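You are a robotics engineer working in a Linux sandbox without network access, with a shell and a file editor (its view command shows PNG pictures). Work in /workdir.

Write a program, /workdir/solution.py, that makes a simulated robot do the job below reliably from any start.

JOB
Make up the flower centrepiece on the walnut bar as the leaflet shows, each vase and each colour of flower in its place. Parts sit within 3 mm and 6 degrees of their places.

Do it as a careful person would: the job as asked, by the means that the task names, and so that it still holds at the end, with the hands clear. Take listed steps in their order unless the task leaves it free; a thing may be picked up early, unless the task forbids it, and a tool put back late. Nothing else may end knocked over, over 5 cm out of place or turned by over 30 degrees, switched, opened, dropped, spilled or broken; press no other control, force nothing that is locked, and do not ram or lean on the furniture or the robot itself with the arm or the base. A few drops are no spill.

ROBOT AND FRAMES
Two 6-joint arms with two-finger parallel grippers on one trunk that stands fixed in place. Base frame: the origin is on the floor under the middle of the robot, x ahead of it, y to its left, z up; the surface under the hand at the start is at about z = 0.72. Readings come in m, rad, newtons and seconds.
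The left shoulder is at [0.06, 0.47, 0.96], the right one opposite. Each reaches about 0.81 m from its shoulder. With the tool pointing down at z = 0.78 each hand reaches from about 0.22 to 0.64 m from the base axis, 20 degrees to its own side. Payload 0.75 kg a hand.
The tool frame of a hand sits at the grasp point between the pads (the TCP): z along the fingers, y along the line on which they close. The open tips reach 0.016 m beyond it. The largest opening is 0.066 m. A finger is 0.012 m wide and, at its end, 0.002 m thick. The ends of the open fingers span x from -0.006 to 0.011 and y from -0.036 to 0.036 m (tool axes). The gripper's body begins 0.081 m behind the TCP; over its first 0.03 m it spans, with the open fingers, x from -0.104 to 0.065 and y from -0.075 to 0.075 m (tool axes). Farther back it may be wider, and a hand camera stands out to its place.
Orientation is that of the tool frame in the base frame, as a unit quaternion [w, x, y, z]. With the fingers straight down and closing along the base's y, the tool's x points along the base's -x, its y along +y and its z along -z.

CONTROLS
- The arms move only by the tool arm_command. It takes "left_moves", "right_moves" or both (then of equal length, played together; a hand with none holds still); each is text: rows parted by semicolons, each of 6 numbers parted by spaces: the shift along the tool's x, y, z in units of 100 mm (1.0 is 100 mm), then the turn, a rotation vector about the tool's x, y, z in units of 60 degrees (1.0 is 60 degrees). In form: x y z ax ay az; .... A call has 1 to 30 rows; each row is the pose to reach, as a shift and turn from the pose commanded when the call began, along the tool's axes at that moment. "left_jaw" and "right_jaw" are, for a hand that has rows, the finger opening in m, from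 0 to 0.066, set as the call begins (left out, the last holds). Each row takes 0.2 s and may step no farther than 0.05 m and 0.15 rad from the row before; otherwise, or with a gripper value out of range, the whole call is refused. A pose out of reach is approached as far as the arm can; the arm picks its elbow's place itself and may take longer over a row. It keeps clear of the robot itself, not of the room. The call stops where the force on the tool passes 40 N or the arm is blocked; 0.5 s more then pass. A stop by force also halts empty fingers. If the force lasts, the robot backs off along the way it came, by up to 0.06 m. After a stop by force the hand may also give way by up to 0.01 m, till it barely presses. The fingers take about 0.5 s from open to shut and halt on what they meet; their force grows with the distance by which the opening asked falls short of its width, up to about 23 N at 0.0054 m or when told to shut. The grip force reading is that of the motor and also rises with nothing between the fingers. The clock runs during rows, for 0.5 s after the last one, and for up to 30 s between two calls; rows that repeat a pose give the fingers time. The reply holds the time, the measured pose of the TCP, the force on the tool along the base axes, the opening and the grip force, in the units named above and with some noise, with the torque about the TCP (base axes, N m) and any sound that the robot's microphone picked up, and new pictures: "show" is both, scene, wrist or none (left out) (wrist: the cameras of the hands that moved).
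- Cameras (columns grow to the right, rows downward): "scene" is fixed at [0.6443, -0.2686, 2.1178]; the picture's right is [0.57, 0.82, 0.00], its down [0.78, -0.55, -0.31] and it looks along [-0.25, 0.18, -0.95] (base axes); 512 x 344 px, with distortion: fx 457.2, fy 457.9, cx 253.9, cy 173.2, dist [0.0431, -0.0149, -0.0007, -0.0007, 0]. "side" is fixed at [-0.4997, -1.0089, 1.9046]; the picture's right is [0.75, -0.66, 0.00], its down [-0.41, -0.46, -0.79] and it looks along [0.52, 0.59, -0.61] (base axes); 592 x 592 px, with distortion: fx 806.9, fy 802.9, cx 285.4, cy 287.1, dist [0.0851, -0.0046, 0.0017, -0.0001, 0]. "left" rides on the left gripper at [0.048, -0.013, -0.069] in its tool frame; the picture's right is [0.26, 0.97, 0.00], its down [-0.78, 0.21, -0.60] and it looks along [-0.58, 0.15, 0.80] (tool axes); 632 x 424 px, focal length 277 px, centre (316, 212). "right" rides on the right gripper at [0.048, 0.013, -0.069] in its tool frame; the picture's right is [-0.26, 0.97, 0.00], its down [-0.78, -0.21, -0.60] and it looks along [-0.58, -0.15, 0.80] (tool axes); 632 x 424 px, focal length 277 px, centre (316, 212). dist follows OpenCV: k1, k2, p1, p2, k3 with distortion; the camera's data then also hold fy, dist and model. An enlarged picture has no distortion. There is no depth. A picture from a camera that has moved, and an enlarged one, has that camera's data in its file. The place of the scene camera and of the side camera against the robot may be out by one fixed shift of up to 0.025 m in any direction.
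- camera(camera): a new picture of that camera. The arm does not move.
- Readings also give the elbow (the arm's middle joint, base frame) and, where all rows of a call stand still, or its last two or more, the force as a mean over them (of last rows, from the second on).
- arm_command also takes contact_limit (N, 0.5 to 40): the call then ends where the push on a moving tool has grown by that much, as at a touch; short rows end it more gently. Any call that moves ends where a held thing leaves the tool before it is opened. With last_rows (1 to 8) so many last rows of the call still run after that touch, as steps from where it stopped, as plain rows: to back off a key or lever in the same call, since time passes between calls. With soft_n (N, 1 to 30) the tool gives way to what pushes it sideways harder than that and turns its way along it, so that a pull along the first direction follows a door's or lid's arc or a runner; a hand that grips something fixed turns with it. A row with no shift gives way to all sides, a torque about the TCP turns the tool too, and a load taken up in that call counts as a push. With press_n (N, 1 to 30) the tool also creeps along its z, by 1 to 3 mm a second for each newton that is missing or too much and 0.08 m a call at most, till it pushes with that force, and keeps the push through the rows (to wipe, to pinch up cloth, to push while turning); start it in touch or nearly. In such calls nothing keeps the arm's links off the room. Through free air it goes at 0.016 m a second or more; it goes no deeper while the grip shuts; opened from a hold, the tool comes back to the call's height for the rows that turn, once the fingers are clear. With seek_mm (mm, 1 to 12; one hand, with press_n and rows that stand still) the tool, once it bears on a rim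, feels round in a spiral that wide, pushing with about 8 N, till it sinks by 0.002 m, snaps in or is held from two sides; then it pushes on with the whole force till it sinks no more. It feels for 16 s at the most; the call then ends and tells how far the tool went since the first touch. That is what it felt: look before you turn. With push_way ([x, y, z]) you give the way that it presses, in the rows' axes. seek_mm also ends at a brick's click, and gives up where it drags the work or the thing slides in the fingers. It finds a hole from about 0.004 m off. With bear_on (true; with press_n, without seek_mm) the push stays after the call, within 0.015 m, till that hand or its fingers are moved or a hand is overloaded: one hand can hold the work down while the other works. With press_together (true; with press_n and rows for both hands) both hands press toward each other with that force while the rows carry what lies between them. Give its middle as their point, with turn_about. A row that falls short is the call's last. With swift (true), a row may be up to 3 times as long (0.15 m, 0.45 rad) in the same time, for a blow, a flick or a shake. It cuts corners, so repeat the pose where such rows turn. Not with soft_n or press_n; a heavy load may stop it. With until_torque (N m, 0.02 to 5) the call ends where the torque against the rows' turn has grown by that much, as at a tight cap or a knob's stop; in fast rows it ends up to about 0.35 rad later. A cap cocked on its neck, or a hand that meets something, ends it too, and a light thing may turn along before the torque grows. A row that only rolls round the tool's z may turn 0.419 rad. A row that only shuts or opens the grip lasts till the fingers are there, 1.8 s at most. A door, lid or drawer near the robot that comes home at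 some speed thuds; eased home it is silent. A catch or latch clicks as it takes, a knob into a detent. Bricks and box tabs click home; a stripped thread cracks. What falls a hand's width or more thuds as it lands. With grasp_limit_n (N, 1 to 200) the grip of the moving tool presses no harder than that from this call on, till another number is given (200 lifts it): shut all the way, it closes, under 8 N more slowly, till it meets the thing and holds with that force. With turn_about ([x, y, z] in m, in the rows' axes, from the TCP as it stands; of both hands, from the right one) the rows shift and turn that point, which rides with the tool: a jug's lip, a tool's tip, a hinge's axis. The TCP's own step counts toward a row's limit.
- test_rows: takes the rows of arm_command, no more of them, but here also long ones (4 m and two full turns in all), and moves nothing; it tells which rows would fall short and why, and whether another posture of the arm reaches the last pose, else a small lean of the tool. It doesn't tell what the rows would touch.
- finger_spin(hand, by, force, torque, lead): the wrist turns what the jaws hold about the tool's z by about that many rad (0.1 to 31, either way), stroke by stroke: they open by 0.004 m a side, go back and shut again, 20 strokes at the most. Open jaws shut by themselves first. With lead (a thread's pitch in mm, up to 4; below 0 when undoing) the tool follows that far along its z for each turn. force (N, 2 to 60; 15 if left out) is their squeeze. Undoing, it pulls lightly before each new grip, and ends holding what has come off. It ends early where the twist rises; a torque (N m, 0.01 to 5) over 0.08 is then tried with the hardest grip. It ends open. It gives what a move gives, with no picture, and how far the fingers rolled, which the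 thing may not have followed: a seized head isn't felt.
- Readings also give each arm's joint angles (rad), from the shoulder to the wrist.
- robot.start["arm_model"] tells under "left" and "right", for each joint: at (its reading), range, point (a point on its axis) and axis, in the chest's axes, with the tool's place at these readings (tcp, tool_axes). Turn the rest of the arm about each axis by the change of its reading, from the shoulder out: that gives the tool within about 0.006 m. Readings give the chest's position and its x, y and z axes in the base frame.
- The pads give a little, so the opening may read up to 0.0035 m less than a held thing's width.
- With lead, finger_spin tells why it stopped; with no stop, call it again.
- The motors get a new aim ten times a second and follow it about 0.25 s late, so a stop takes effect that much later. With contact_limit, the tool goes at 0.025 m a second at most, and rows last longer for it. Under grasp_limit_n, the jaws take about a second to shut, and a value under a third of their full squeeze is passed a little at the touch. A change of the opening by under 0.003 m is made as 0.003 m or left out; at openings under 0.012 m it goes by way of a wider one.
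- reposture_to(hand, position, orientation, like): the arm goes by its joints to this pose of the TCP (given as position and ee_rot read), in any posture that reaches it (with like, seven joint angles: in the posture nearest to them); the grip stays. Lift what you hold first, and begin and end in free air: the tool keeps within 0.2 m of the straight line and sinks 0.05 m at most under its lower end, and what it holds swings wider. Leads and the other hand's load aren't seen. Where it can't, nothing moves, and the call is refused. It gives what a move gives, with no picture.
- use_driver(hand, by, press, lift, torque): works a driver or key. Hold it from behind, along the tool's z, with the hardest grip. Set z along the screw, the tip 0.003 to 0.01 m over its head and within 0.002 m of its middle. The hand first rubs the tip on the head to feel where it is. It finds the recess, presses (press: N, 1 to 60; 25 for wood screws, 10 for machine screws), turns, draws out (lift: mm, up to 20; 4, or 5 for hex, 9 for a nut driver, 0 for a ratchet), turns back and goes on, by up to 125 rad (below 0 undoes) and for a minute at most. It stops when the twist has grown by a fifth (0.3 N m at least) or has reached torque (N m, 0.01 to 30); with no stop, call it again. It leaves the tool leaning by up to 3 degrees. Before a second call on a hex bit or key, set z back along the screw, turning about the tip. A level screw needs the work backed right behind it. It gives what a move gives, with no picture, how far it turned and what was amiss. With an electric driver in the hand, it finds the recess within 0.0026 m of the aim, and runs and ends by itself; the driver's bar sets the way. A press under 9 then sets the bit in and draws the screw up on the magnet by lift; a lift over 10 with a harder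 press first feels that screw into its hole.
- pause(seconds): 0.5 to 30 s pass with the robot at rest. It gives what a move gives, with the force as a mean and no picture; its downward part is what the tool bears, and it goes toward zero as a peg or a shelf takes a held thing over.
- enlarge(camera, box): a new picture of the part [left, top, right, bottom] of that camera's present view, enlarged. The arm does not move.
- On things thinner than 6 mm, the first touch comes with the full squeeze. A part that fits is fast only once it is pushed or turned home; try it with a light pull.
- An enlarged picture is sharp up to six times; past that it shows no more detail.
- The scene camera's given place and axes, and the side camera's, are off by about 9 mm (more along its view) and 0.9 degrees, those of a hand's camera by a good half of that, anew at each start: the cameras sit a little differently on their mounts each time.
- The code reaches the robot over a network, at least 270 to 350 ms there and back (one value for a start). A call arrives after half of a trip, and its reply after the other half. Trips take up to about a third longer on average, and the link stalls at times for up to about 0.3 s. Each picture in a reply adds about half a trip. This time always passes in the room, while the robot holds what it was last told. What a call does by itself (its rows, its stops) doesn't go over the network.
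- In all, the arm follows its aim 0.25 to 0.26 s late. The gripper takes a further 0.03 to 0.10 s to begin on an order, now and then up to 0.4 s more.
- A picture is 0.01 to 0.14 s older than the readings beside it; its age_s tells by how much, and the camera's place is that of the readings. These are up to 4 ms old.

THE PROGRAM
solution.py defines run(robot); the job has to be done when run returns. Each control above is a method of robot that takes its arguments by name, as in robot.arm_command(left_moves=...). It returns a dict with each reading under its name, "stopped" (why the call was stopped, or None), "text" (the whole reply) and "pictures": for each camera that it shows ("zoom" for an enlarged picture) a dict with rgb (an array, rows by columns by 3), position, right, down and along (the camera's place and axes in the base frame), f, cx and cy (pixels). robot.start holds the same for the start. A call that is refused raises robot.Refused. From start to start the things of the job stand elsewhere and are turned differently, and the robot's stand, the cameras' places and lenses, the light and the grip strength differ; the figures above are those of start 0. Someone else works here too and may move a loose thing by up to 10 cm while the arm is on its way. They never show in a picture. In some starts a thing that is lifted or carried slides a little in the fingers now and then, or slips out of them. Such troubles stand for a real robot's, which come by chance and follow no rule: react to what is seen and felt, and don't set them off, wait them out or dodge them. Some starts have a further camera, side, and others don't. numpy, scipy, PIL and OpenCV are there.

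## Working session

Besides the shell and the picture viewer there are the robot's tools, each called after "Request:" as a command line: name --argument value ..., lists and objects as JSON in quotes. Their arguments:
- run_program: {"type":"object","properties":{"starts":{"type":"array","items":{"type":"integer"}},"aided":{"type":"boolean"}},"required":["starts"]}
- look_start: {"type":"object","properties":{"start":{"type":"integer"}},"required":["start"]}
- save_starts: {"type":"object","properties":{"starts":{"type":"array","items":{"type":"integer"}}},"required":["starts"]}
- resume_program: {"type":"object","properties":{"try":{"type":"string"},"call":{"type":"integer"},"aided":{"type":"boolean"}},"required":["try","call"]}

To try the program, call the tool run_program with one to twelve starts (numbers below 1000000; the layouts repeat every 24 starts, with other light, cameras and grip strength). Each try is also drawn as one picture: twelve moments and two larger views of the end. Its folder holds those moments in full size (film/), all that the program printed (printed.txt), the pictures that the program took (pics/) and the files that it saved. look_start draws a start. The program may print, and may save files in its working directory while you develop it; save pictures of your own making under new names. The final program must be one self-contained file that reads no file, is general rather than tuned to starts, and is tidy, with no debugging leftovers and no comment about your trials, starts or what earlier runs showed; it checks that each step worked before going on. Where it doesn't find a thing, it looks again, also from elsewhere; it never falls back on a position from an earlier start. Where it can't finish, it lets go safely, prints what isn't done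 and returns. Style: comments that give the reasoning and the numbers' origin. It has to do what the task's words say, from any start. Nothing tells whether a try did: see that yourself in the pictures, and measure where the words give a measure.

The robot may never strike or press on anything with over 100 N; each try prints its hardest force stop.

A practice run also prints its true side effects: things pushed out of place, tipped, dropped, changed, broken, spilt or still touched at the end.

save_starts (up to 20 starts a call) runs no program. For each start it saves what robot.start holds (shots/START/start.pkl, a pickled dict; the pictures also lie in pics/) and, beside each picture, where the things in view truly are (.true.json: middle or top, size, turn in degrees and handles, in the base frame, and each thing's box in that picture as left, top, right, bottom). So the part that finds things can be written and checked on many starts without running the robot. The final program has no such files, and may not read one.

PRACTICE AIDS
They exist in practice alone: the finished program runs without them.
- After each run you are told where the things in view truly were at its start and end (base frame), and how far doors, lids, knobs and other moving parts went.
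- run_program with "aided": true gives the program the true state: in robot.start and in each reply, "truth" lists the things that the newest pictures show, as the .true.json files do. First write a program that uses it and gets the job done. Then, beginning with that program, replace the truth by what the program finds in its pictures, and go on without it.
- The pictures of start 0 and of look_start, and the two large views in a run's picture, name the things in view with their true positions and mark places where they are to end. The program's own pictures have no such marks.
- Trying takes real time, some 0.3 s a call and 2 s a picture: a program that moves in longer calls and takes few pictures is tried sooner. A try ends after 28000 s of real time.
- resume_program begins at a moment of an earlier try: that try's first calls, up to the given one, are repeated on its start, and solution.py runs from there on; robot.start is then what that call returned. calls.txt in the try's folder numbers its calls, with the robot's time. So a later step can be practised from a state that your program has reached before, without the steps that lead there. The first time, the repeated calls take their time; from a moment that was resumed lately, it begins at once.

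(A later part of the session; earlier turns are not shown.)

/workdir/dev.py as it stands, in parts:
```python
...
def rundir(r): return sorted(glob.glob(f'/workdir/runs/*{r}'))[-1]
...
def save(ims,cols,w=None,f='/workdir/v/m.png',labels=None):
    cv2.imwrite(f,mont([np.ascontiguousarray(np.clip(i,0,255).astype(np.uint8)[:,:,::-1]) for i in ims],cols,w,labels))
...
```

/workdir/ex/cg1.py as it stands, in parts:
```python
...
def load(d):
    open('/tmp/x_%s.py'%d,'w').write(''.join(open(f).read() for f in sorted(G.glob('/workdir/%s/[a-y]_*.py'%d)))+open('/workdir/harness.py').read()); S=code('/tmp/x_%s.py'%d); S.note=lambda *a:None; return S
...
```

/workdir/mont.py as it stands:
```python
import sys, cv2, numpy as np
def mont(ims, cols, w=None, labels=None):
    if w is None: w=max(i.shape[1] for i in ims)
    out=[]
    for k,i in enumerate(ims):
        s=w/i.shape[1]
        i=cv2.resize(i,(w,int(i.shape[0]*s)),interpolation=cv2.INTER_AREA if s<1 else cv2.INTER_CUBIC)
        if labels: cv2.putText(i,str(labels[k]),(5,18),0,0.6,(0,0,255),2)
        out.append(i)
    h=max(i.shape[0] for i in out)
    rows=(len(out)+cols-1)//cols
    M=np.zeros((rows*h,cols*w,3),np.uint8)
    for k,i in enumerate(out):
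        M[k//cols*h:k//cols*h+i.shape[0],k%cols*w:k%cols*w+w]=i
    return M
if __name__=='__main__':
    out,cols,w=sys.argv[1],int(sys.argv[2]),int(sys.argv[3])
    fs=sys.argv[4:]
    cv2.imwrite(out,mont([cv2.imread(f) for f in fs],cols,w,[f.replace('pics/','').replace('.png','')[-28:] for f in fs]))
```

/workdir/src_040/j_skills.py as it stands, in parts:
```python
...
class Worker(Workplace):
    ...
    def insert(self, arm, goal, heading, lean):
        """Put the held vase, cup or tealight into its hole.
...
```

Request:
run_program --starts '[162,163,164,165,166,167,168,169,170,171]'

```text
start 162: the program ran to its end; ended at 2730 s after 1162 calls; force stops 0; side effects: none; picture: runs/040_start162/film.png
truly, at the start (base frame, m): walnut bar middle [0.476, -0.046, 0.735], turned -76.0 degrees; short bud vase middle [0.508, 0.379, 0.757], turned -72.0 degrees; chrysanthemum middle [0.421, -0.323, 0.795], turned -84.0 degrees; tall bud vase middle [0.561, 0.347, 0.772], turned -107.0 degrees; chrysanthemum middle [0.483, -0.375, 0.795], turned -84.0 degrees; short bud vase middle [0.257, 0.334, 0.757], turned -77.0 degrees; chrysanthemum middle [0.364, -0.329, 0.795], turned -84.0 degrees; tall bud vase middle [0.58, 0.226, 0.772], turned -84.0 degrees; chrysanthemum middle [0.37, -0.386, 0.795], turned -84.0 degrees; short bud vase middle [0.475, 0.268, 0.757], turned -63.0 degrees; chrysanthemum middle [0.54, -0.369, 0.795], turned -84.0 degrees; tall bud vase middle [0.409, 0.26, 0.772], turned -63.0 degrees; chrysanthemum middle [0.534, -0.311, 0.795], turned -84.0 degrees; short bud vase middle [0.473, 0.216, 0.757], turned -120.0 degrees; chrysanthemum middle [0.427, -0.38, 0.795], turned -84.0 degrees; candle cup middle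 [0.268, 0.028, 0.737], turned -99.0 degrees
truly, at the end (base frame, m): walnut bar middle [0.476, -0.046, 0.735], turned -76.0 degrees; short bud vase middle [0.49, 0.012, 0.769], turned 10.0 degrees; chrysanthemum middle [0.541, -0.195, 0.811], turned 179.0 degrees; tall bud vase middle [0.502, -0.039, 0.784], turned -87.0 degrees; chrysanthemum middle [0.532, -0.138, 0.841], turned -59.0 degrees; short bud vase middle [0.542, -0.19, 0.769], turned 40.0 degrees; chrysanthemum middle [0.511, -0.09, 0.811], turned 8.0 degrees; tall bud vase middle [0.477, 0.062, 0.784], turned -110.0 degrees; chrysanthemum middle [0.507, -0.037, 0.841], turned -118.0 degrees; short bud vase middle [0.516, -0.09, 0.769], turned -170.0 degrees; chrysanthemum middle [0.485, 0.012, 0.811], turned -155.0 degrees; tall bud vase middle [0.529, -0.141, 0.784], turned -143.0 degrees; chrysanthemum middle [0.482, 0.062, 0.841], turned 3.0 degrees; short bud vase middle [0.464, 0.112, 0.769], turned -112.0 degrees; chrysanthemum middle [0.459, 0.111, 0.811], turned -168.0 degrees; candle cup middle [0.477, -0.153, 0.749], turned 122.0 degrees
The centrepiece is made up.

start 163: the program ran to its end; ended at 3071 s after 1284 calls; force stops 0; side effects: none; picture: runs/040_start163/film.png
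truly, at the start (base frame, m): walnut bar middle [0.457, -0.043, 0.735], turned -97.0 degrees; short bud vase middle [0.465, 0.331, 0.757], turned -88.0 degrees; chrysanthemum middle [0.346, -0.333, 0.795], turned -70.0 degrees; tall bud vase middle [0.496, 0.385, 0.772], turned -98.0 degrees; chrysanthemum middle [0.419, -0.368, 0.795], turned -70.0 degrees; short bud vase middle [0.515, 0.342, 0.757], turned -86.0 degrees; chrysanthemum middle [0.292, -0.353, 0.795], turned -70.0 degrees; tall bud vase middle [0.571, 0.208, 0.772], turned -101.0 degrees; chrysanthemum middle [0.313, -0.408, 0.795], turned -70.0 degrees; short bud vase middle [0.605, 0.293, 0.757], turned -59.0 degrees; chrysanthemum middle [0.473, -0.348, 0.795], turned -70.0 degrees; tall bud vase middle [0.378, 0.23, 0.772], turned -126.0 degrees; chrysanthemum middle [0.453, -0.294, 0.795], turned -70.0 degrees; short bud vase middle [0.46, 0.224, 0.757], turned -78.0 degrees; chrysanthemum middle [0.366, -0.388, 0.795], turned -70.0 degrees; candle cup middle [0.315, 0.047, 0.737], turned -77.0 degrees
truly, at the end (base frame, m): walnut bar middle [0.457, -0.043, 0.735], turned -97.0 degrees; short bud vase middle [0.504, 0.109, 0.769], turned 166.0 degrees; chrysanthemum middle [0.503, 0.114, 0.811], turned 164.0 degrees; tall bud vase middle [0.485, -0.046, 0.784], turned -62.0 degrees; chrysanthemum middle [0.476, -0.149, 0.841], turned -107.0 degrees; short bud vase middle [0.479, -0.098, 0.769], turned 139.0 degrees; chrysanthemum middle [0.487, 0.006, 0.811], turned 14.0 degrees; tall bud vase middle [0.472, -0.149, 0.784], turned -156.0 degrees; chrysanthemum middle [0.489, -0.045, 0.841], turned -134.0 degrees; short bud vase middle [0.465, -0.201, 0.769], turned -70.0 degrees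; chrysanthemum middle [0.475, -0.098, 0.811], turned -174.0 degrees; tall bud vase middle [0.498, 0.057, 0.784], turned -76.0 degrees; chrysanthemum middle [0.503, 0.056, 0.841], turned -8.0 degrees; short bud vase middle [0.491, 0.006, 0.769], turned -122.0 degrees; chrysanthemum middle [0.461, -0.2, 0.811], turned -133.0 degrees; candle cup middle [0.419, -0.142, 0.749], turned -107.0 degrees
The centrepiece is made up.

start 164: the program ran to its end; ended at 3536 s after 1686 calls; force stops 0; side effects: none; picture: runs/040_start164/film.png
truly, at the start (base frame, m): walnut bar middle [0.438, -0.023, 0.735], turned -93.0 degrees; short bud vase middle [0.371, 0.274, 0.757], turned -67.0 degrees; chrysanthemum middle [0.352, -0.319, 0.795], turned -94.0 degrees; tall bud vase middle [0.597, 0.356, 0.772], turned -63.0 degrees; chrysanthemum middle [0.405, -0.381, 0.795], turned -94.0 degrees; short bud vase middle [0.469, 0.408, 0.757], turned -73.0 degrees; chrysanthemum middle [0.295, -0.316, 0.795], turned -94.0 degrees; tall bud vase middle [0.568, 0.307, 0.772], turned -78.0 degrees; chrysanthemum middle [0.292, -0.374, 0.795], turned -94.0 degrees; short bud vase middle [0.512, 0.287, 0.757], turned -97.0 degrees; chrysanthemum middle [0.462, -0.385, 0.795], turned -94.0 degrees; tall bud vase middle [0.539, 0.205, 0.772], turned -110.0 degrees; chrysanthemum middle [0.466, -0.327, 0.795], turned -94.0 degrees; short bud vase middle [0.464, 0.216, 0.757], turned -115.0 degrees; chrysanthemum middle [0.349, -0.377, 0.795], turned -94.0 degrees; candle cup middle [0.316, -0.001, 0.737], turned -98.0 degrees
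truly, at the end (base frame, m): walnut bar middle [0.438, -0.023, 0.735], turned -93.0 degrees; short bud vase middle [0.472, 0.13, 0.769], turned -74.0 degrees; chrysanthemum middle [0.468, 0.133, 0.811], turned -174.0 degrees; tall bud vase middle [0.46, -0.129, 0.784], turned 151.0 degrees; chrysanthemum middle [0.465, -0.13, 0.841], turned -75.0 degrees; short bud vase middle [0.458, -0.18, 0.769], turned 57.0 degrees; chrysanthemum middle [0.463, 0.028, 0.811], turned -16.0 degrees; tall bud vase middle [0.47, 0.079, 0.784], turned -151.0 degrees; chrysanthemum middle [0.475, 0.078, 0.841], turned -119.0 degrees; short bud vase middle [0.463, -0.076, 0.769], turned 40.0 degrees; chrysanthemum middle [0.458, -0.076, 0.811], turned -42.0 degrees; tall bud vase middle [0.466, -0.025, 0.784], turned -159.0 degrees; chrysanthemum middle [0.47, -0.023, 0.841], turned -15.0 degrees; short bud vase middle [0.468, 0.028, 0.769], turned -157.0 degrees; chrysanthemum middle [0.454, -0.182, 0.811], turned 171.0 degrees; candle cup middle [0.407, -0.126, 0.749], turned -160.0 degrees
The centrepiece is made up.

start 165: the program ran to its end; ended at 3641 s after 1606 calls; force stops 0; side effects: none; picture: runs/040_start165/film.png
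truly, at the start (base frame, m): walnut bar middle [0.476, -0.04, 0.735], turned -76.0 degrees; short bud vase middle [0.527, 0.357, 0.757], turned -124.0 degrees; chrysanthemum middle [0.366, -0.312, 0.795], turned -86.0 degrees; tall bud vase middle [0.62, 0.346, 0.772], turned -55.0 degrees; chrysanthemum middle [0.427, -0.366, 0.795], turned -86.0 degrees; short bud vase middle [0.36, 0.346, 0.757], turned -71.0 degrees; chrysanthemum middle [0.309, -0.316, 0.795], turned -86.0 degrees; tall bud vase middle [0.402, 0.242, 0.772], turned -122.0 degrees; chrysanthemum middle [0.313, -0.373, 0.795], turned -86.0 degrees; short bud vase middle [0.459, 0.325, 0.757], turned -55.0 degrees; chrysanthemum middle [0.484, -0.362, 0.795], turned -86.0 degrees; tall bud vase middle [0.511, 0.211, 0.772], turned -88.0 degrees; chrysanthemum middle [0.48, -0.304, 0.795], turned -86.0 degrees; short bud vase middle [0.565, 0.204, 0.757], turned -86.0 degrees; chrysanthemum middle [0.37, -0.37, 0.795], turned -86.0 degrees; candle cup middle [0.305, 0.005, 0.737], turned -104.0 degrees
truly, at the end (base frame, m): walnut bar middle [0.476, -0.04, 0.735], turned -76.0 degrees; short bud vase middle [0.465, 0.118, 0.769], turned 165.0 degrees; chrysanthemum middle [0.461, 0.119, 0.811], turned 165.0 degrees; tall bud vase middle [0.503, -0.032, 0.784], turned -37.0 degrees; chrysanthemum middle [0.533, -0.133, 0.841], turned -59.0 degrees; short bud vase middle [0.542, -0.184, 0.769], turned 135.0 degrees; chrysanthemum middle [0.512, -0.082, 0.811], turned 10.0 degrees; tall bud vase middle [0.477, 0.067, 0.784], turned -104.0 degrees; chrysanthemum middle [0.482, 0.069, 0.841], turned -122.0 degrees; short bud vase middle [0.49, 0.017, 0.769], turned -106.0 degrees; chrysanthemum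 middle [0.485, 0.016, 0.811], turned -170.0 degrees; tall bud vase middle [0.529, -0.134, 0.784], turned 147.0 degrees; chrysanthemum middle [0.508, -0.032, 0.841], turned 6.0 degrees; short bud vase middle [0.516, -0.084, 0.769], turned 151.0 degrees; chrysanthemum middle [0.538, -0.188, 0.811], turned -89.0 degrees; candle cup middle [0.426, 0.054, 0.749], turned -38.0 degrees
The centrepiece is made up.

start 166: the program ran to its end; ended at 3037 s after 1363 calls; force stops 0; side effects: none; picture: runs/040_start166/film.png
truly, at the start (base frame, m): walnut bar middle [0.635, -0.1, 0.735], turned -101.0 degrees; short bud vase middle [0.517, 0.203, 0.757], turned -127.0 degrees; chrysanthemum middle [0.555, -0.41, 0.795], turned -66.0 degrees; tall bud vase middle [0.74, 0.279, 0.772], turned -78.0 degrees; chrysanthemum middle [0.631, -0.44, 0.795], turned -66.0 degrees; short bud vase middle [0.517, 0.289, 0.757], turned -71.0 degrees; chrysanthemum middle [0.503, -0.434, 0.795], turned -66.0 degrees; tall bud vase middle [0.573, 0.214, 0.772], turned -72.0 degrees; chrysanthemum middle [0.526, -0.487, 0.795], turned -66.0 degrees; short bud vase middle [0.66, 0.271, 0.757], turned -70.0 degrees; chrysanthemum middle [0.683, -0.417, 0.795], turned -66.0 degrees; tall bud vase middle [0.644, 0.135, 0.772], turned -85.0 degrees; chrysanthemum middle [0.659, -0.364, 0.795], turned -66.0 degrees; short bud vase middle [0.699, 0.159, 0.757], turned -98.0 degrees; chrysanthemum middle [0.579, -0.463, 0.795], turned -66.0 degrees; candle cup middle [0.425, -0.033, 0.737], turned -60.0 degrees
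truly, at the end (base frame, m): walnut bar middle [0.589, -0.09, 0.735], turned -97.0 degrees; short bud vase middle [0.623, -0.042, 0.769], turned 150.0 degrees; chrysanthemum middle [0.633, 0.066, 0.811], turned 118.0 degrees; tall bud vase middle [0.629, 0.009, 0.784], turned -54.0 degrees; chrysanthemum middle [0.609, -0.197, 0.841], turned -89.0 degrees; short bud vase middle [0.611, -0.145, 0.769], turned -178.0 degrees; chrysanthemum middle [0.619, -0.04, 0.811], turned 8.0 degrees; tall bud vase middle [0.617, -0.093, 0.784], turned -166.0 degrees; chrysanthemum middle [0.621, -0.093, 0.841], turned -130.0 degrees; short bud vase middle [0.598, -0.248, 0.769], turned -68.0 degrees; chrysanthemum middle [0.606, -0.144, 0.811], turned -113.0 degrees; tall bud vase middle [0.605, -0.197, 0.784], turned -115.0 degrees; chrysanthemum middle [0.633, 0.011, 0.841], turned -1.0 degrees; short bud vase middle [0.635, 0.061, 0.769], turned -141.0 degrees; chrysanthemum middle [0.594, -0.249, 0.811], turned -19.0 degrees; candle cup middle [0.576, 0.015, 0.749], turned -4.0 degrees
The centrepiece is made up.

start 167: the program ran to its end; ended at 3029 s after 1401 calls; force stops 0; side effects: none; picture: runs/040_start167/film.png
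truly, at the start (base frame, m): walnut bar middle [0.506, -0.015, 0.735], turned -90.0 degrees; short bud vase middle [0.508, 0.376, 0.757], turned -79.0 degrees; chrysanthemum middle [0.453, -0.315, 0.795], turned -88.0 degrees; tall bud vase middle [0.608, 0.392, 0.772], turned -77.0 degrees; chrysanthemum middle [0.512, -0.372, 0.795], turned -88.0 degrees; short bud vase middle [0.37, 0.376, 0.757], turned -91.0 degrees; chrysanthemum middle [0.396, -0.317, 0.795], turned -88.0 degrees; tall bud vase middle [0.454, 0.271, 0.772], turned -79.0 degrees; chrysanthemum middle [0.398, -0.375, 0.795], turned -88.0 degrees; short bud vase middle [0.474, 0.324, 0.757], turned -54.0 degrees; chrysanthemum middle [0.569, -0.37, 0.795], turned -88.0 degrees; tall bud vase middle [0.553, 0.209, 0.772], turned -71.0 degrees; chrysanthemum middle [0.567, -0.312, 0.795], turned -88.0 degrees; short bud vase middle [0.49, 0.211, 0.757], turned -78.0 degrees; chrysanthemum middle [0.455, -0.373, 0.795], turned -88.0 degrees; candle cup middle [0.366, -0.003, 0.737], turned -92.0 degrees
truly, at the end (base frame, m): walnut bar middle [0.506, -0.015, 0.735], turned -90.0 degrees; short bud vase middle [0.533, -0.172, 0.769], turned -140.0 degrees; chrysanthemum middle [0.529, -0.175, 0.811], turned 153.0 degrees; tall bud vase middle [0.533, -0.016, 0.784], turned -37.0 degrees; chrysanthemum middle [0.538, -0.12, 0.841], turned -75.0 degrees; short bud vase middle [0.533, -0.068, 0.769], turned 146.0 degrees; chrysanthemum middle [0.528, -0.068, 0.811], turned -16.0 degrees; tall bud vase middle [0.533, -0.12, 0.784], turned -131.0 degrees; chrysanthemum middle [0.538, -0.014, 0.841], turned -121.0 degrees; short bud vase middle [0.534, 0.037, 0.769], turned -118.0 degrees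; chrysanthemum middle [0.529, 0.038, 0.811], turned -51.0 degrees; tall bud vase middle [0.534, 0.089, 0.784], turned -112.0 degrees; chrysanthemum middle [0.538, 0.091, 0.841], turned 0.0 degrees; short bud vase middle [0.534, 0.141, 0.769], turned -158.0 degrees; chrysanthemum middle [0.531, 0.145, 0.811], turned -51.0 degrees; candle cup middle [0.48, -0.118, 0.749], turned -132.0 degrees
The centrepiece is made up.

start 168: the program ran to its end; ended at 2889 s after 1274 calls; force stops 0; side effects: none; picture: runs/040_start168/film.png
truly, at the start (base frame, m): walnut bar middle [0.481, -0.035, 0.735], turned -81.0 degrees; short bud vase middle [0.491, 0.335, 0.757], turned -72.0 degrees; chrysanthemum middle [0.382, -0.33, 0.795], turned -117.0 degrees; tall bud vase middle [0.538, 0.391, 0.772], turned -85.0 degrees; chrysanthemum middle [0.407, -0.408, 0.795], turned -117.0 degrees; short bud vase middle [0.333, 0.355, 0.757], turned -91.0 degrees; chrysanthemum middle [0.331, -0.305, 0.795], turned -117.0 degrees; tall bud vase middle [0.388, 0.294, 0.772], turned -97.0 degrees; chrysanthemum middle [0.305, -0.356, 0.795], turned -117.0 degrees; short bud vase middle [0.434, 0.26, 0.757], turned -94.0 degrees; chrysanthemum middle [0.458, -0.434, 0.795], turned -117.0 degrees; tall bud vase middle [0.568, 0.239, 0.772], turned -112.0 degrees; chrysanthemum middle [0.484, -0.382, 0.795], turned -117.0 degrees; short bud vase middle [0.502, 0.242, 0.757], turned -63.0 degrees; chrysanthemum middle [0.356, -0.382, 0.795], turned -117.0 degrees; candle cup middle [0.28, 0.053, 0.737], turned -61.0 degrees
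truly, at the end (base frame, m): walnut bar middle [0.481, -0.035, 0.735], turned -81.0 degrees; short bud vase middle [0.517, -0.083, 0.769], turned 131.0 degrees; chrysanthemum middle [0.48, 0.125, 0.811], turned 173.0 degrees; tall bud vase middle [0.525, -0.134, 0.784], turned -138.0 degrees; chrysanthemum middle [0.529, -0.133, 0.841], turned -73.0 degrees; short bud vase middle [0.533, -0.185, 0.769], turned 40.0 degrees; chrysanthemum middle [0.512, -0.083, 0.811], turned -37.0 degrees; tall bud vase middle [0.492, 0.072, 0.784], turned -49.0 degrees; chrysanthemum middle [0.496, 0.071, 0.841], turned -138.0 degrees; short bud vase middle [0.5, 0.02, 0.769], turned -145.0 degrees; chrysanthemum middle [0.496, 0.019, 0.811], turned 172.0 degrees; tall bud vase middle [0.508, -0.031, 0.784], turned -166.0 degrees; chrysanthemum middle [0.513, -0.03, 0.841], turned -13.0 degrees; short bud vase middle [0.485, 0.124, 0.769], turned -111.0 degrees; chrysanthemum middle [0.53, -0.189, 0.811], turned -132.0 degrees; candle cup middle [0.44, 0.063, 0.749], turned 35.0 degrees
The centrepiece is made up.

start 169: the program ran to its end; ended at 3239 s after 1414 calls; force stops 0; side effects: none; picture: runs/040_start169/film.png
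truly, at the start (base frame, m): walnut bar middle [0.604, -0.077, 0.735], turned -95.0 degrees; short bud vase middle [0.705, 0.286, 0.757], turned -113.0 degrees; chrysanthemum middle [0.527, -0.386, 0.795], turned -99.0 degrees; tall bud vase middle [0.625, 0.332, 0.772], turned -66.0 degrees; chrysanthemum middle [0.574, -0.452, 0.795], turned -99.0 degrees; short bud vase middle [0.507, 0.335, 0.757], turned -85.0 degrees; chrysanthemum middle [0.471, -0.377, 0.795], turned -99.0 degrees; tall bud vase middle [0.605, 0.205, 0.772], turned -82.0 degrees; chrysanthemum middle [0.462, -0.434, 0.795], turned -99.0 degrees; short bud vase middle [0.557, 0.262, 0.757], turned -70.0 degrees; chrysanthemum middle [0.63, -0.461, 0.795], turned -99.0 degrees; tall bud vase middle [0.756, 0.194, 0.772], turned -118.0 degrees; chrysanthemum middle [0.64, -0.404, 0.795], turned -99.0 degrees; short bud vase middle [0.651, 0.148, 0.757], turned -101.0 degrees; chrysanthemum middle [0.518, -0.443, 0.795], turned -99.0 degrees; candle cup middle [0.48, -0.007, 0.737], turned -72.0 degrees
truly, at the end (base frame, m): walnut bar middle [0.604, -0.076, 0.735], turned -95.0 degrees; short bud vase middle [0.618, -0.235, 0.769], turned -176.0 degrees; chrysanthemum middle [0.615, -0.238, 0.811], turned -59.0 degrees; tall bud vase middle [0.632, -0.079, 0.784], turned -176.0 degrees; chrysanthemum middle [0.627, -0.181, 0.841], turned -68.0 degrees; short bud vase middle [0.628, -0.131, 0.769], turned 143.0 degrees; chrysanthemum middle [0.633, -0.027, 0.811], turned -6.0 degrees; tall bud vase middle [0.641, 0.024, 0.784], turned -114.0 degrees; chrysanthemum middle [0.637, -0.079, 0.841], turned -120.0 degrees; short bud vase middle [0.637, -0.028, 0.769], turned -179.0 degrees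; chrysanthemum middle [0.623, -0.13, 0.811], turned -49.0 degrees; tall bud vase middle [0.623, -0.183, 0.784], turned -136.0 degrees; chrysanthemum middle [0.644, 0.027, 0.841], turned -8.0 degrees; short bud vase middle [0.645, 0.077, 0.769], turned -150.0 degrees; chrysanthemum middle [0.64, 0.078, 0.811], turned -36.0 degrees; candle cup middle [0.579, -0.073, 0.749], turned -68.0 degrees
The centrepiece is made up.

start 170: the program ran to its end; ended at 2845 s after 1326 calls; force stops 0; side effects: none; picture: runs/040_start170/film.png
truly, at the start (base frame, m): walnut bar middle [0.47, -0.028, 0.735], turned -104.0 degrees; short bud vase middle [0.439, 0.357, 0.757], turned -109.0 degrees; chrysanthemum middle [0.44, -0.341, 0.795], turned -106.0 degrees; tall bud vase middle [0.513, 0.37, 0.772], turned -66.0 degrees; chrysanthemum middle [0.479, -0.412, 0.795], turned -106.0 degrees; short bud vase middle [0.247, 0.331, 0.757], turned -79.0 degrees; chrysanthemum middle [0.385, -0.326, 0.795], turned -106.0 degrees; tall bud vase middle [0.371, 0.284, 0.772], turned -115.0 degrees; chrysanthemum middle [0.369, -0.381, 0.795], turned -106.0 degrees; short bud vase middle [0.382, 0.218, 0.757], turned -65.0 degrees; chrysanthemum middle [0.534, -0.428, 0.795], turned -106.0 degrees; tall bud vase middle [0.507, 0.235, 0.772], turned -60.0 degrees; chrysanthemum middle [0.549, -0.372, 0.795], turned -106.0 degrees; short bud vase middle [0.448, 0.204, 0.757], turned -105.0 degrees; chrysanthemum middle [0.424, -0.397, 0.795], turned -106.0 degrees; candle cup middle [0.322, 0.054, 0.737], turned -76.0 degrees
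truly, at the end (base frame, m): walnut bar middle [0.471, -0.028, 0.735], turned -105.0 degrees; short bud vase middle [0.537, 0.117, 0.769], turned -92.0 degrees; chrysanthemum middle [0.453, -0.186, 0.811], turned 145.0 degrees; tall bud vase middle [0.497, -0.035, 0.784], turned 3.0 degrees; chrysanthemum middle [0.475, -0.137, 0.841], turned -88.0 degrees; short bud vase middle [0.484, -0.085, 0.769], turned 140.0 degrees; chrysanthemum middle [0.48, -0.083, 0.811], turned -56.0 degrees; tall bud vase middle [0.524, 0.066, 0.784], turned -31.0 degrees; chrysanthemum middle [0.528, 0.067, 0.841], turned -121.0 degrees; short bud vase middle [0.511, 0.016, 0.769], turned -144.0 degrees; chrysanthemum middle [0.506, 0.016, 0.811], turned -68.0 degrees; tall bud vase middle [0.471, -0.136, 0.784], turned -152.0 degrees; chrysanthemum middle [0.502, -0.035, 0.841], turned -35.0 degrees; short bud vase middle [0.458, -0.187, 0.769], turned 30.0 degrees; chrysanthemum middle [0.534, 0.12, 0.811], turned -75.0 degrees; candle cup middle [0.471, 0.08, 0.749], turned 6.0 degrees
The centrepiece is made up.

start 171: the program ran to its end; ended at 2836 s after 1244 calls; force stops 0; side effects: none; picture: runs/040_start171/film.png
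truly, at the start (base frame, m): walnut bar middle [0.492, -0.057, 0.735], turned -87.0 degrees; short bud vase middle [0.498, 0.377, 0.757], turned -110.0 degrees; chrysanthemum middle [0.384, -0.323, 0.795], turned -91.0 degrees; tall bud vase middle [0.616, 0.325, 0.772], turned -107.0 degrees; chrysanthemum middle [0.44, -0.382, 0.795], turned -91.0 degrees; short bud vase middle [0.417, 0.343, 0.757], turned -100.0 degrees; chrysanthemum middle [0.327, -0.323, 0.795], turned -91.0 degrees; tall bud vase middle [0.467, 0.263, 0.772], turned -74.0 degrees; chrysanthemum middle [0.326, -0.381, 0.795], turned -91.0 degrees; short bud vase middle [0.547, 0.313, 0.757], turned -89.0 degrees; chrysanthemum middle [0.497, -0.383, 0.795], turned -91.0 degrees; tall bud vase middle [0.525, 0.219, 0.772], turned -83.0 degrees; chrysanthemum middle [0.498, -0.325, 0.795], turned -91.0 degrees; short bud vase middle [0.398, 0.236, 0.757], turned -83.0 degrees; chrysanthemum middle [0.383, -0.381, 0.795], turned -91.0 degrees; candle cup middle [0.383, 0.07, 0.737], turned -83.0 degrees
truly, at the end (base frame, m): walnut bar middle [0.493, -0.057, 0.735], turned -87.0 degrees; short bud vase middle [0.522, -0.108, 0.769], turned -15.0 degrees; chrysanthemum middle [0.523, -0.213, 0.811], turned 150.0 degrees; tall bud vase middle [0.525, -0.16, 0.784], turned 22.0 degrees; chrysanthemum middle [0.53, -0.158, 0.841], turned -70.0 degrees; short bud vase middle [0.517, -0.004, 0.769], turned -8.0 degrees; chrysanthemum middle [0.518, -0.107, 0.811], turned 132.0 degrees; tall bud vase middle [0.515, 0.049, 0.784], turned -49.0 degrees; chrysanthemum middle [0.524, -0.052, 0.841], turned -133.0 degrees; short bud vase middle [0.513, 0.1, 0.769], turned -180.0 degrees; chrysanthemum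 middle [0.513, -0.004, 0.811], turned -179.0 degrees; tall bud vase middle [0.521, -0.056, 0.784], turned -133.0 degrees; chrysanthemum middle [0.52, 0.05, 0.841], turned 4.0 degrees; short bud vase middle [0.528, -0.212, 0.769], turned 144.0 degrees; chrysanthemum middle [0.508, 0.102, 0.811], turned -50.0 degrees; candle cup middle [0.462, 0.045, 0.749], turned -92.0 degrees
The centrepiece is made up.
```

```bash
cd /workdir; cat ex/ends.py; python3 ex/ends.py 040; ls runs/040_start162 runs/040_start162/film; python3 -c "
from PIL import Image; print(Image.open('v/m.png').size)"
```

```text
"""last scene enlargement of the bar in each try of a run"""
import sys,json; sys.path.insert(0,'/workdir')
from dev import *
ims=[];lab=[]
for r in sorted(glob.glob('/workdir/runs/%s_*'%sys.argv[1])):
    fs=sorted(glob.glob(r+'/pics/*_zoom.json'),key=lambda f:int(os.path.basename(f).split('_')[0]))
    fs=[f for f in fs if json.load(open(f))['position'][2]>1.5]
    im=cv2.imread(fs[-1][:-5]+'.png') 
    sc=sorted(glob.glob(r+'/film/*.png'))[-1]; im=cv2.imread(sc)
    ims.append(im[:,:,::-1]); lab.append(r[-3:])
save(ims,int(os.environ.get('C',3)),int(os.environ.get('W',520)),labels=lab)
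runs/040_start162:
calls.txt
film
film.png
pics
printed.txt
solution.py

runs/040_start162/film:
00_0s.png
01_106s.png
02_214s.png
03_442s.png
04_712s.png
05_1022s.png
06_1299s.png
07_1607s.png
08_1876s.png
09_2248s.png
10_2381s.png
11_2730s.png
(1560, 1300)
```

View /workdir/v/m.png

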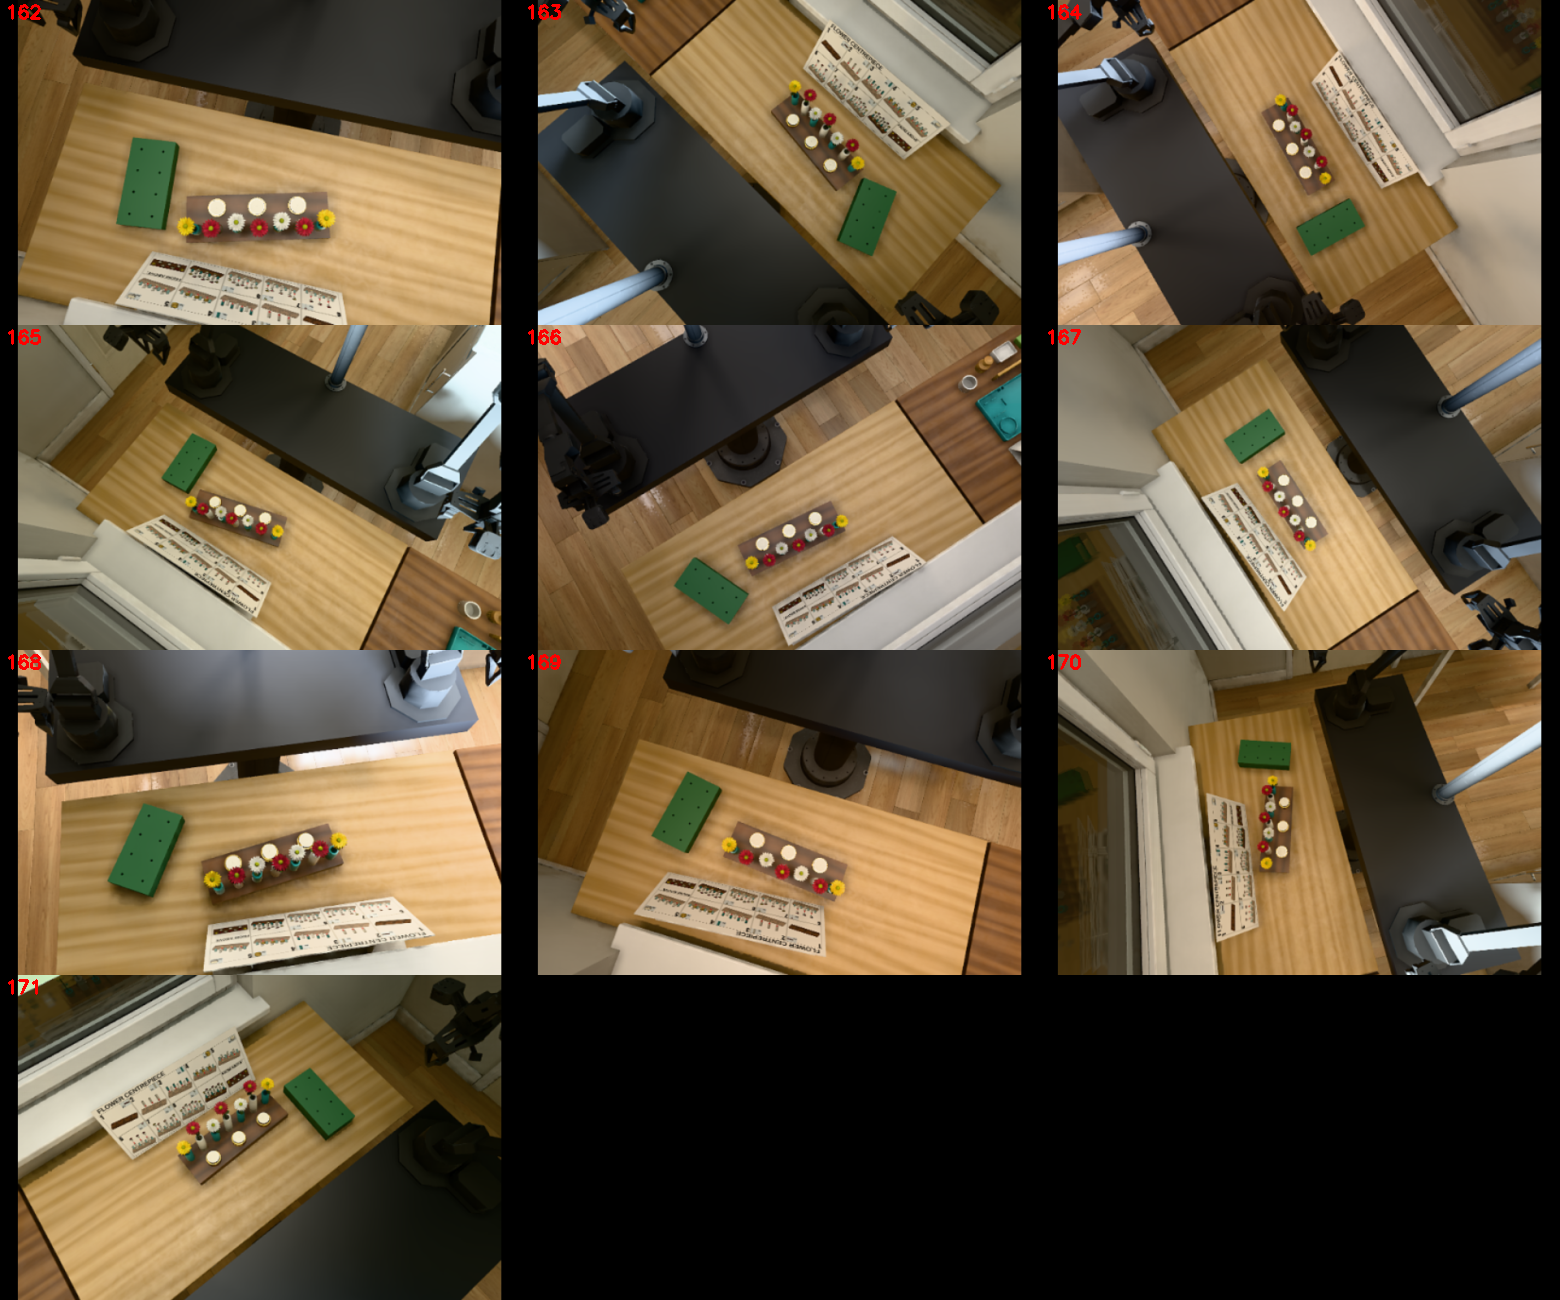

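```bash
cd /workdir && head -c 1200 runs/040_start164/calls.txt; echo; for d in runs/040_start*; do echo "$d $(cmp $d/solution.py solution.py && echo same) $(wc -l < $d/calls.txt) $(cat $d/printed.txt | tr '\n' ' ')"; done; cat runs/040_start*/calls.txt | sed 's/[-0-9.]\+/N/g' | cut -c1-160 | sort | uniq -c | sort -rn | head -30
```

```text
1 2.2 s reposture_to
2 4.3 s reposture_to
3 4.7 s camera
4 12.3 s arm_command
5 13.3 s arm_command
6 19.2 s arm_command
7 20.4 s arm_command
8 22.9 s arm_command
9 24.0 s arm_command
10 27.0 s arm_command
11 28.1 s arm_command
12 31.9 s arm_command
13 32.9 s arm_command
14 37.0 s arm_command
15 38.1 s arm_command
16 41.2 s arm_command
17 42.2 s arm_command
18 46.1 s arm_command
19 47.1 s arm_command
20 51.5 s arm_command
21 52.6 s arm_command
22 58.8 s arm_command
23 63.0 s arm_command
24 64.1 s arm_command
25 69.3 s arm_command
26 70.3 s arm_command
27 74.1 s arm_command
28 75.2 s arm_command
29 78.9 s arm_command
30 79.9 s arm_command
31 83.9 s arm_command
32 84.9 s arm_command
33 88.9 s arm_command
34 90.0 s arm_command
35 93.5 s arm_command
36 94.6 s arm_command
37 99.0 s arm_command
38 100.1 s arm_command
39 104.3 s arm_command
40 105.3 s arm_command
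41 111.9 s arm_command
42 113.2 s camera
43 114.7 s enlarge
44 115.2 s enlarge
45 115.8 s camera
46 116.6 s enlarge
47 117.3 s enlarge
48 117.9 s enlarge
49 118.7 s enlarge
50 119.4 s enlarge
51 120.0 s enlarge
52 120.6 s enlarge
53 130.3 s arm_command
54 131.6 s arm_command
55 132.6 s arm_command
56 138.2 s arm_command
57 139.2 s
runs/040_start162 same 1162 The centrepiece is made up. 
runs/040_start163 same 1284 The centrepiece is made up. 
runs/040_start164 same 1686 The centrepiece is made up. 
runs/040_start165 same 1606 The centrepiece is made up. 
runs/040_start166 same 1363 The centrepiece is made up. 
runs/040_start167 same 1401 The centrepiece is made up. 
runs/040_start168 same 1274 The centrepiece is made up. 
runs/040_start169 same 1414 The centrepiece is made up. 
runs/040_start170 same 1326 The centrepiece is made up. 
runs/040_start171 same 1244 The centrepiece is made up. 
   9560 N N s arm_command
   2486 N N s enlarge
   1374 N N s pause
    317 N N s camera
     23 N N s reposture_to
```

View /workdir/runs/040_start164/film.png

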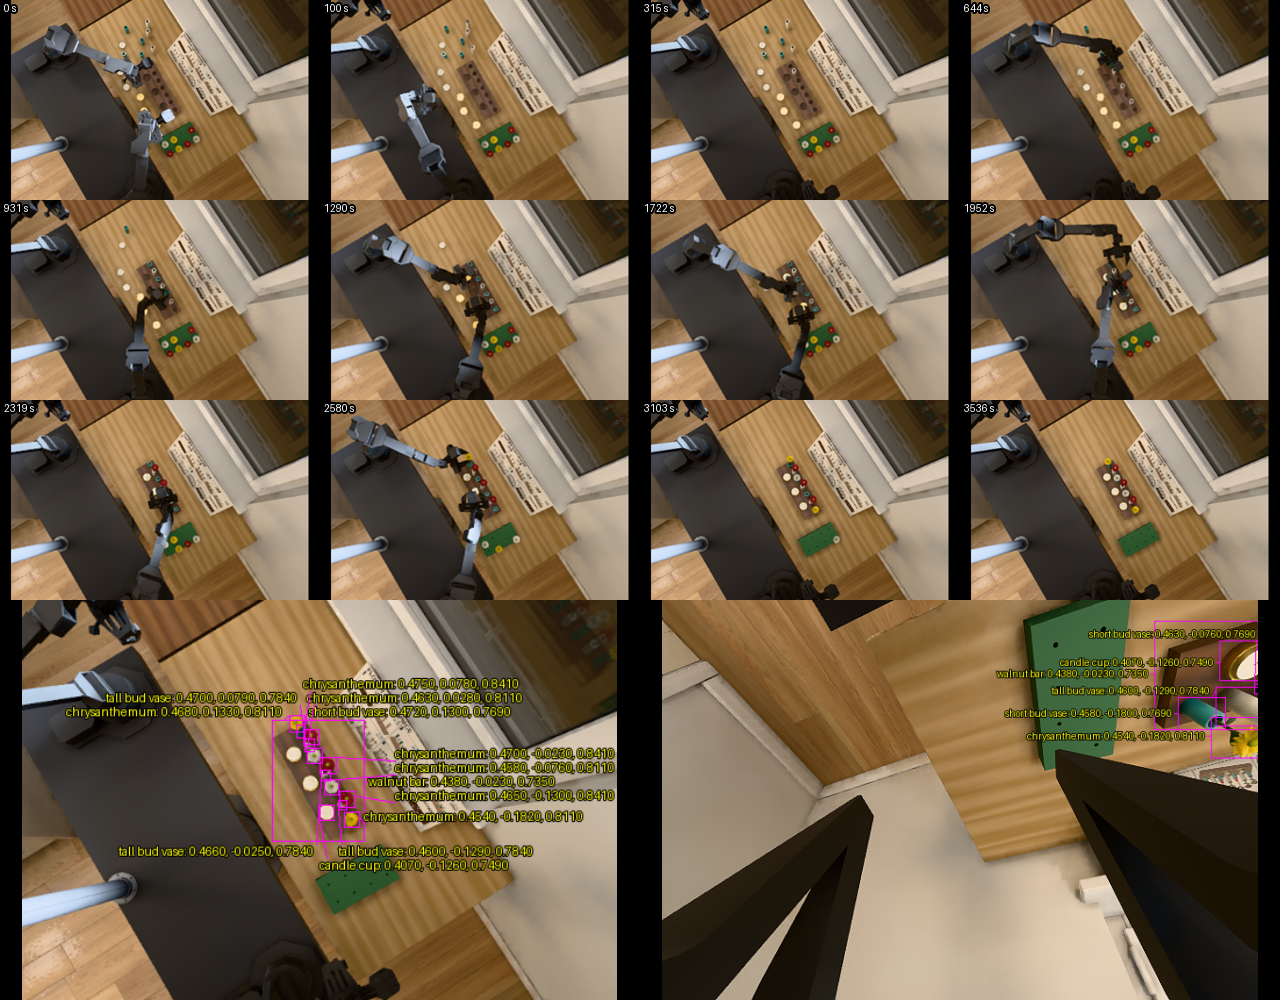

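```bash
cd /workdir && for d in runs/040_start*; do echo "$d cam $(grep -c ' camera' $d/calls.txt): $(grep reposture $d/calls.txt | tail -n +3 | tr '\n' ';')"; done; cat ex/fp.py; sed -n 56,100p src/i_table.py; ls runs/040_start164/pics | head -20
```

```text
runs/040_start162 cam 29: 
runs/040_start163 cam 29: 
runs/040_start164 cam 31: 497 1222.4 s reposture_to;
runs/040_start165 cam 34: 348 914.0 s reposture_to;958 2336.9 s reposture_to;
runs/040_start166 cam 32: 
runs/040_start167 cam 29: 
runs/040_start168 cam 37: 
runs/040_start169 cam 34: 
runs/040_start170 cam 32: 
runs/040_start171 cam 30: 
"""pictures of a final-build run: fp.py RUN a b"""
import sys,json; sys.path.insert(0,'/workdir')
from dev import *
r=rundir(sys.argv[1]); a,b=int(sys.argv[2]),int(sys.argv[3]); ims=[];lab=[]
for f in sorted(glob.glob(r+'/pics/*.png'),key=lambda f:int(os.path.basename(f).split('_')[0])):
    n=int(os.path.basename(f).split('_')[0])
    if a<=n<=b:
        j=json.load(open(f[:-4]+'.json')); print(os.path.basename(f),np.round(j['position'],3),np.round(j['along'],2))
        ims.append(cv2.imread(f)[:,:,::-1]); lab.append(os.path.basename(f)[:-4])
save(ims,int(os.environ.get('C',3)),int(os.environ.get('W',520)),labels=lab)
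    def park(self, *arms):
        for arm in arms:
            if abs(arm.q - arm.parked()).max() > 0.1:
                self.travel(arm, arm.parked())
            if not arm.aim_known:
                arm.settle_at(arm.parked())

    def way(self, arm, goal, width):
        """Up, across and down again, no higher than it takes to pass everything by 0.015.

        Returns the postures and by how much the worst of them is clearer than it has to be.
        """
        solids, other = self.things(arm.held), arm_solids(self.other(arm))
        load = part_points(arm.held.at(arm.grasp.foot, arm.grasp.axis)) if arm.held else None
        ends = clearance(arm, np.array([arm.q, goal]), width, solids, load)
        best = (-np.inf, None)
        for height in np.arange(0.78, 1.18, 0.03):
            up, down = arm.raised(arm.q, height), arm.raised(goal, height)[::-1]
            across = arm.swing(up[-1], down[0], count=int(abs(up[-1] - down[0]).max() / 0.1) + 4)
            path = np.clip(np.vstack([up, across, down]), *(JOINT_ENDS + arm.calibration[:6]))
            wanted = np.r_[np.full(len(up), min(ends[0] - 0.002, 0.004)), np.full(len(across), 0.015),
                           np.full(len(down), min(ends[1] - 0.002, 0.006))]
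            apart = clearance(arm, path, width, other, load, floor=0.0)
            spare = min((clearance(arm, path, width, solids, load) - wanted).min(),
                        apart.min() - min(apart[0] - 0.001, 0.008), (arm.room(path).min() + 0.14) / 5)
            if abs(np.diff(path, axis=0)).max() < 0.9 and spare > best[0]:
                best = (spare, list(path[1:]) + [goal])
            if best[0] >= 0:
                break
        note("way", arm.side, height, best[0])  #DBG
        return best

    def travel(self, arm, goal, jaw=None):
        """Go to a posture; the other arm is sent home first if it is in the way and has nothing."""
        width = arm.width if jaw is None else max(jaw, arm.width)
        spare, path = self.way(arm, goal, width)
        other = self.other(arm)
        if spare < 0 and not other.held and abs(other.q - other.parked()).max() > 0.1:
            room, out_of_the_way = self.way(other, other.parked(), other.width)
            if room > max(spare, -0.008):
                other.follow(out_of_the_way)
                spare, path = self.way(arm, goal, width)
        if spare < -0.008:
            raise Setback("no clear way for the %s arm" % arm.side)
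        arm.follow(path, jaw=jaw)
000_left.json
000_left.png
000_right.json
000_right.png
000_scene.json
000_scene.png
000_side.json
000_side.png
003_scene.json
003_scene.png
006_left.json
006_left.png
009_left.json
009_left.png
011_left.json
011_left.png
014_left.json
014_left.png
016_left.json
016_left.png
```

```bash
cd /workdir && cat > ex/sc.py <<'E'
"""all whole-scene pictures of a final-build try, cropped round the work: sc.py RUN a b (ordinals)"""
import sys,json; sys.path.insert(0,'/workdir')
from dev import *
ims=[];lab=[]
for spec in sys.argv[1:]:
    run,a,b=spec.split(':'); r=rundir(run)
    fs=sorted(glob.glob(r+'/pics/*_scene.png'),key=lambda f:int(os.path.basename(f).split('_')[0]))
    print(run,[int(os.path.basename(f).split('_')[0]) for f in fs])
    for f in fs[int(a):int(b)]:
        j=json.load(open(f[:-4]+'.json')); im=cv2.imread(f)[:,:,::-1]
        X,Y=np.meshgrid(np.linspace(.55,-.6,690),np.linspace(.8,.2,360)); P=np.stack([Y,X,0*X+.74],-1)-j['position']
        z=P@j['along']; u=j['f']*(P@j['right'])/z+j['cx']; v=j['f']*(P@j['down'])/z+j['cy']
        ims.append(cv2.remap(np.ascontiguousarray(im),u.astype('f4'),v.astype('f4'),cv2.INTER_CUBIC)); lab.append(run[-3:]+' '+os.path.basename(f).split('_')[0])
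save(ims,int(os.environ.get('C',4)),int(os.environ.get('W',460)),labels=lab)
E
grep -n " camera" runs/040_start164/calls.txt | cut -d: -f1 | tr '\n' ' '; echo; grep -n " camera" runs/040_start165/calls.txt | cut -d: -f1 | tr '\n' ' '; echo; python3 ex/sc.py 040_start164:0:0 040_start165:0:1
```

```text
3 42 45 79 82 121 170 206 255 297 337 368 415 444 482 499 537 589 635 672 722 773 921 1050 1116 1188 1334 1449 1502 1580 1610 
3 43 46 77 80 117 163 189 227 261 301 329 350 353 435 464 506 559 597 636 688 725 754 792 858 960 1076 1127 1230 1277 1353 1392 1485 1522 
040_start164 [0, 3, 58, 61, 104, 107, 151, 204, 243, 295, 339, 381, 413, 462, 492, 531, 548, 587, 640, 687, 725, 776, 828, 978, 1109, 1176, 1249, 1396, 1512, 1565, 1643, 1673]
040_start165 [0, 3, 60, 63, 102, 105, 147, 197, 226, 266, 302, 344, 373, 395, 398, 484, 514, 557, 611, 650, 690, 743, 780, 809, 847, 914, 1017, 1134, 1185, 1289, 1336, 1412, 1451, 1544, 1581]
```

```bash
cd /workdir && python3 ex/sc.py 040_start164:14:18 040_start165:11:15 040_start165:24:28 >/dev/null
```

```text
(no output)
```

View /workdir/v/m.png

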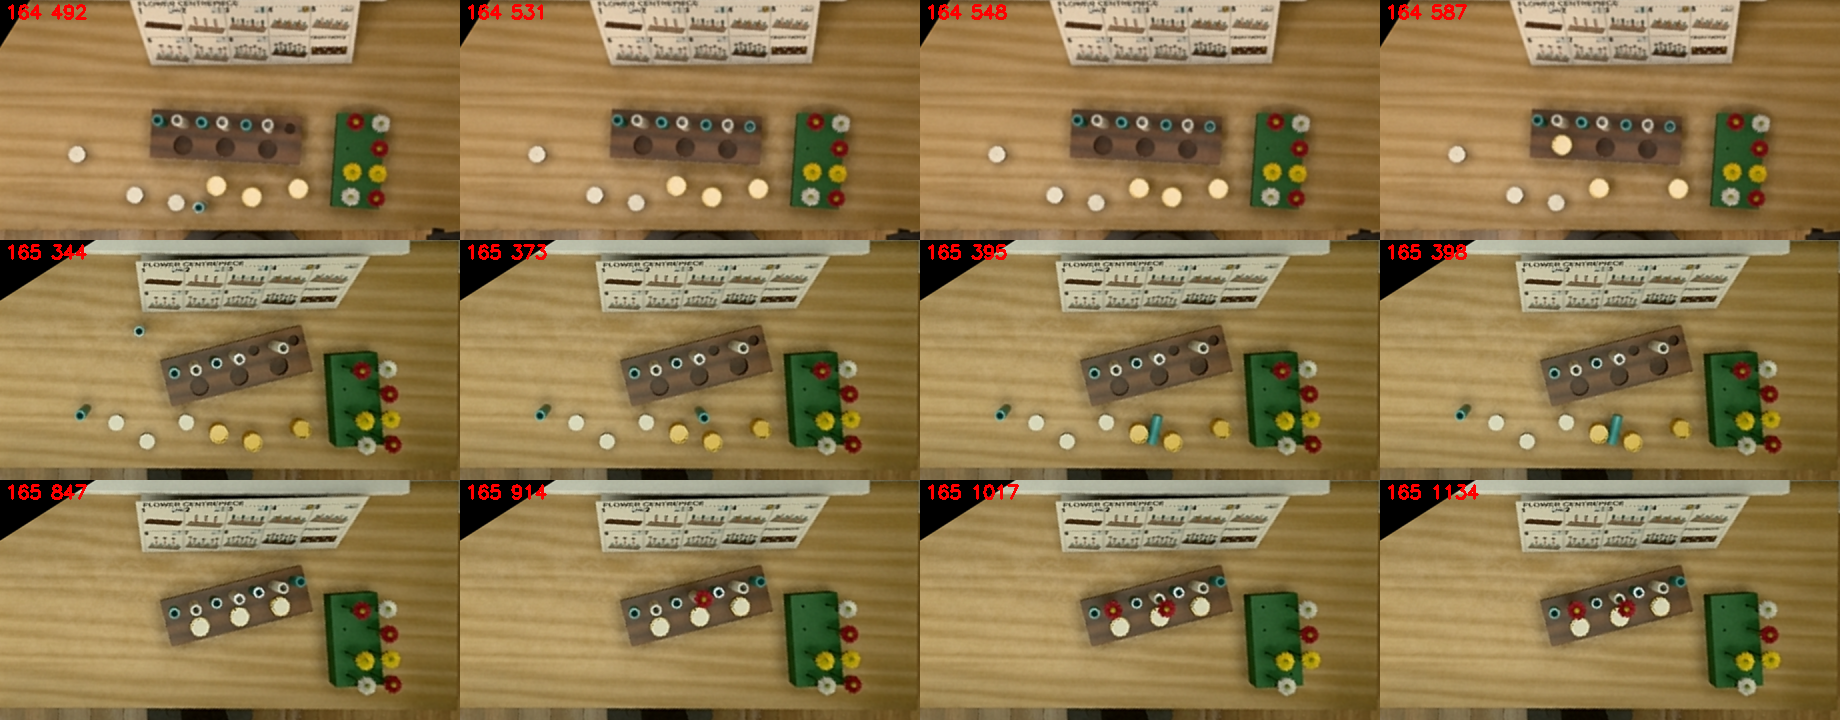

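```bash
cd /workdir && C=7 W=280 python3 ex/sc.py 040_start168:3:40 040_start169:3:40 >/dev/null; cp v/m.png v/m1.png; C=7 W=280 python3 ex/sc.py 040_start166:3:40 040_start170:3:40 040_start171:3:40 >/dev/null; cp v/m.png v/m2.png;  C=7 W=280 python3 ex/sc.py 040_start162:3:40 040_start163:3:40 040_start167:3:40 >/dev/null; cp v/m.png v/m3.png; C=7 W=280 python3 ex/sc.py 040_start164:3:40 040_start165:3:40 >/dev/null; cp v/m.png v/m4.png
```

```text
(no output)
```

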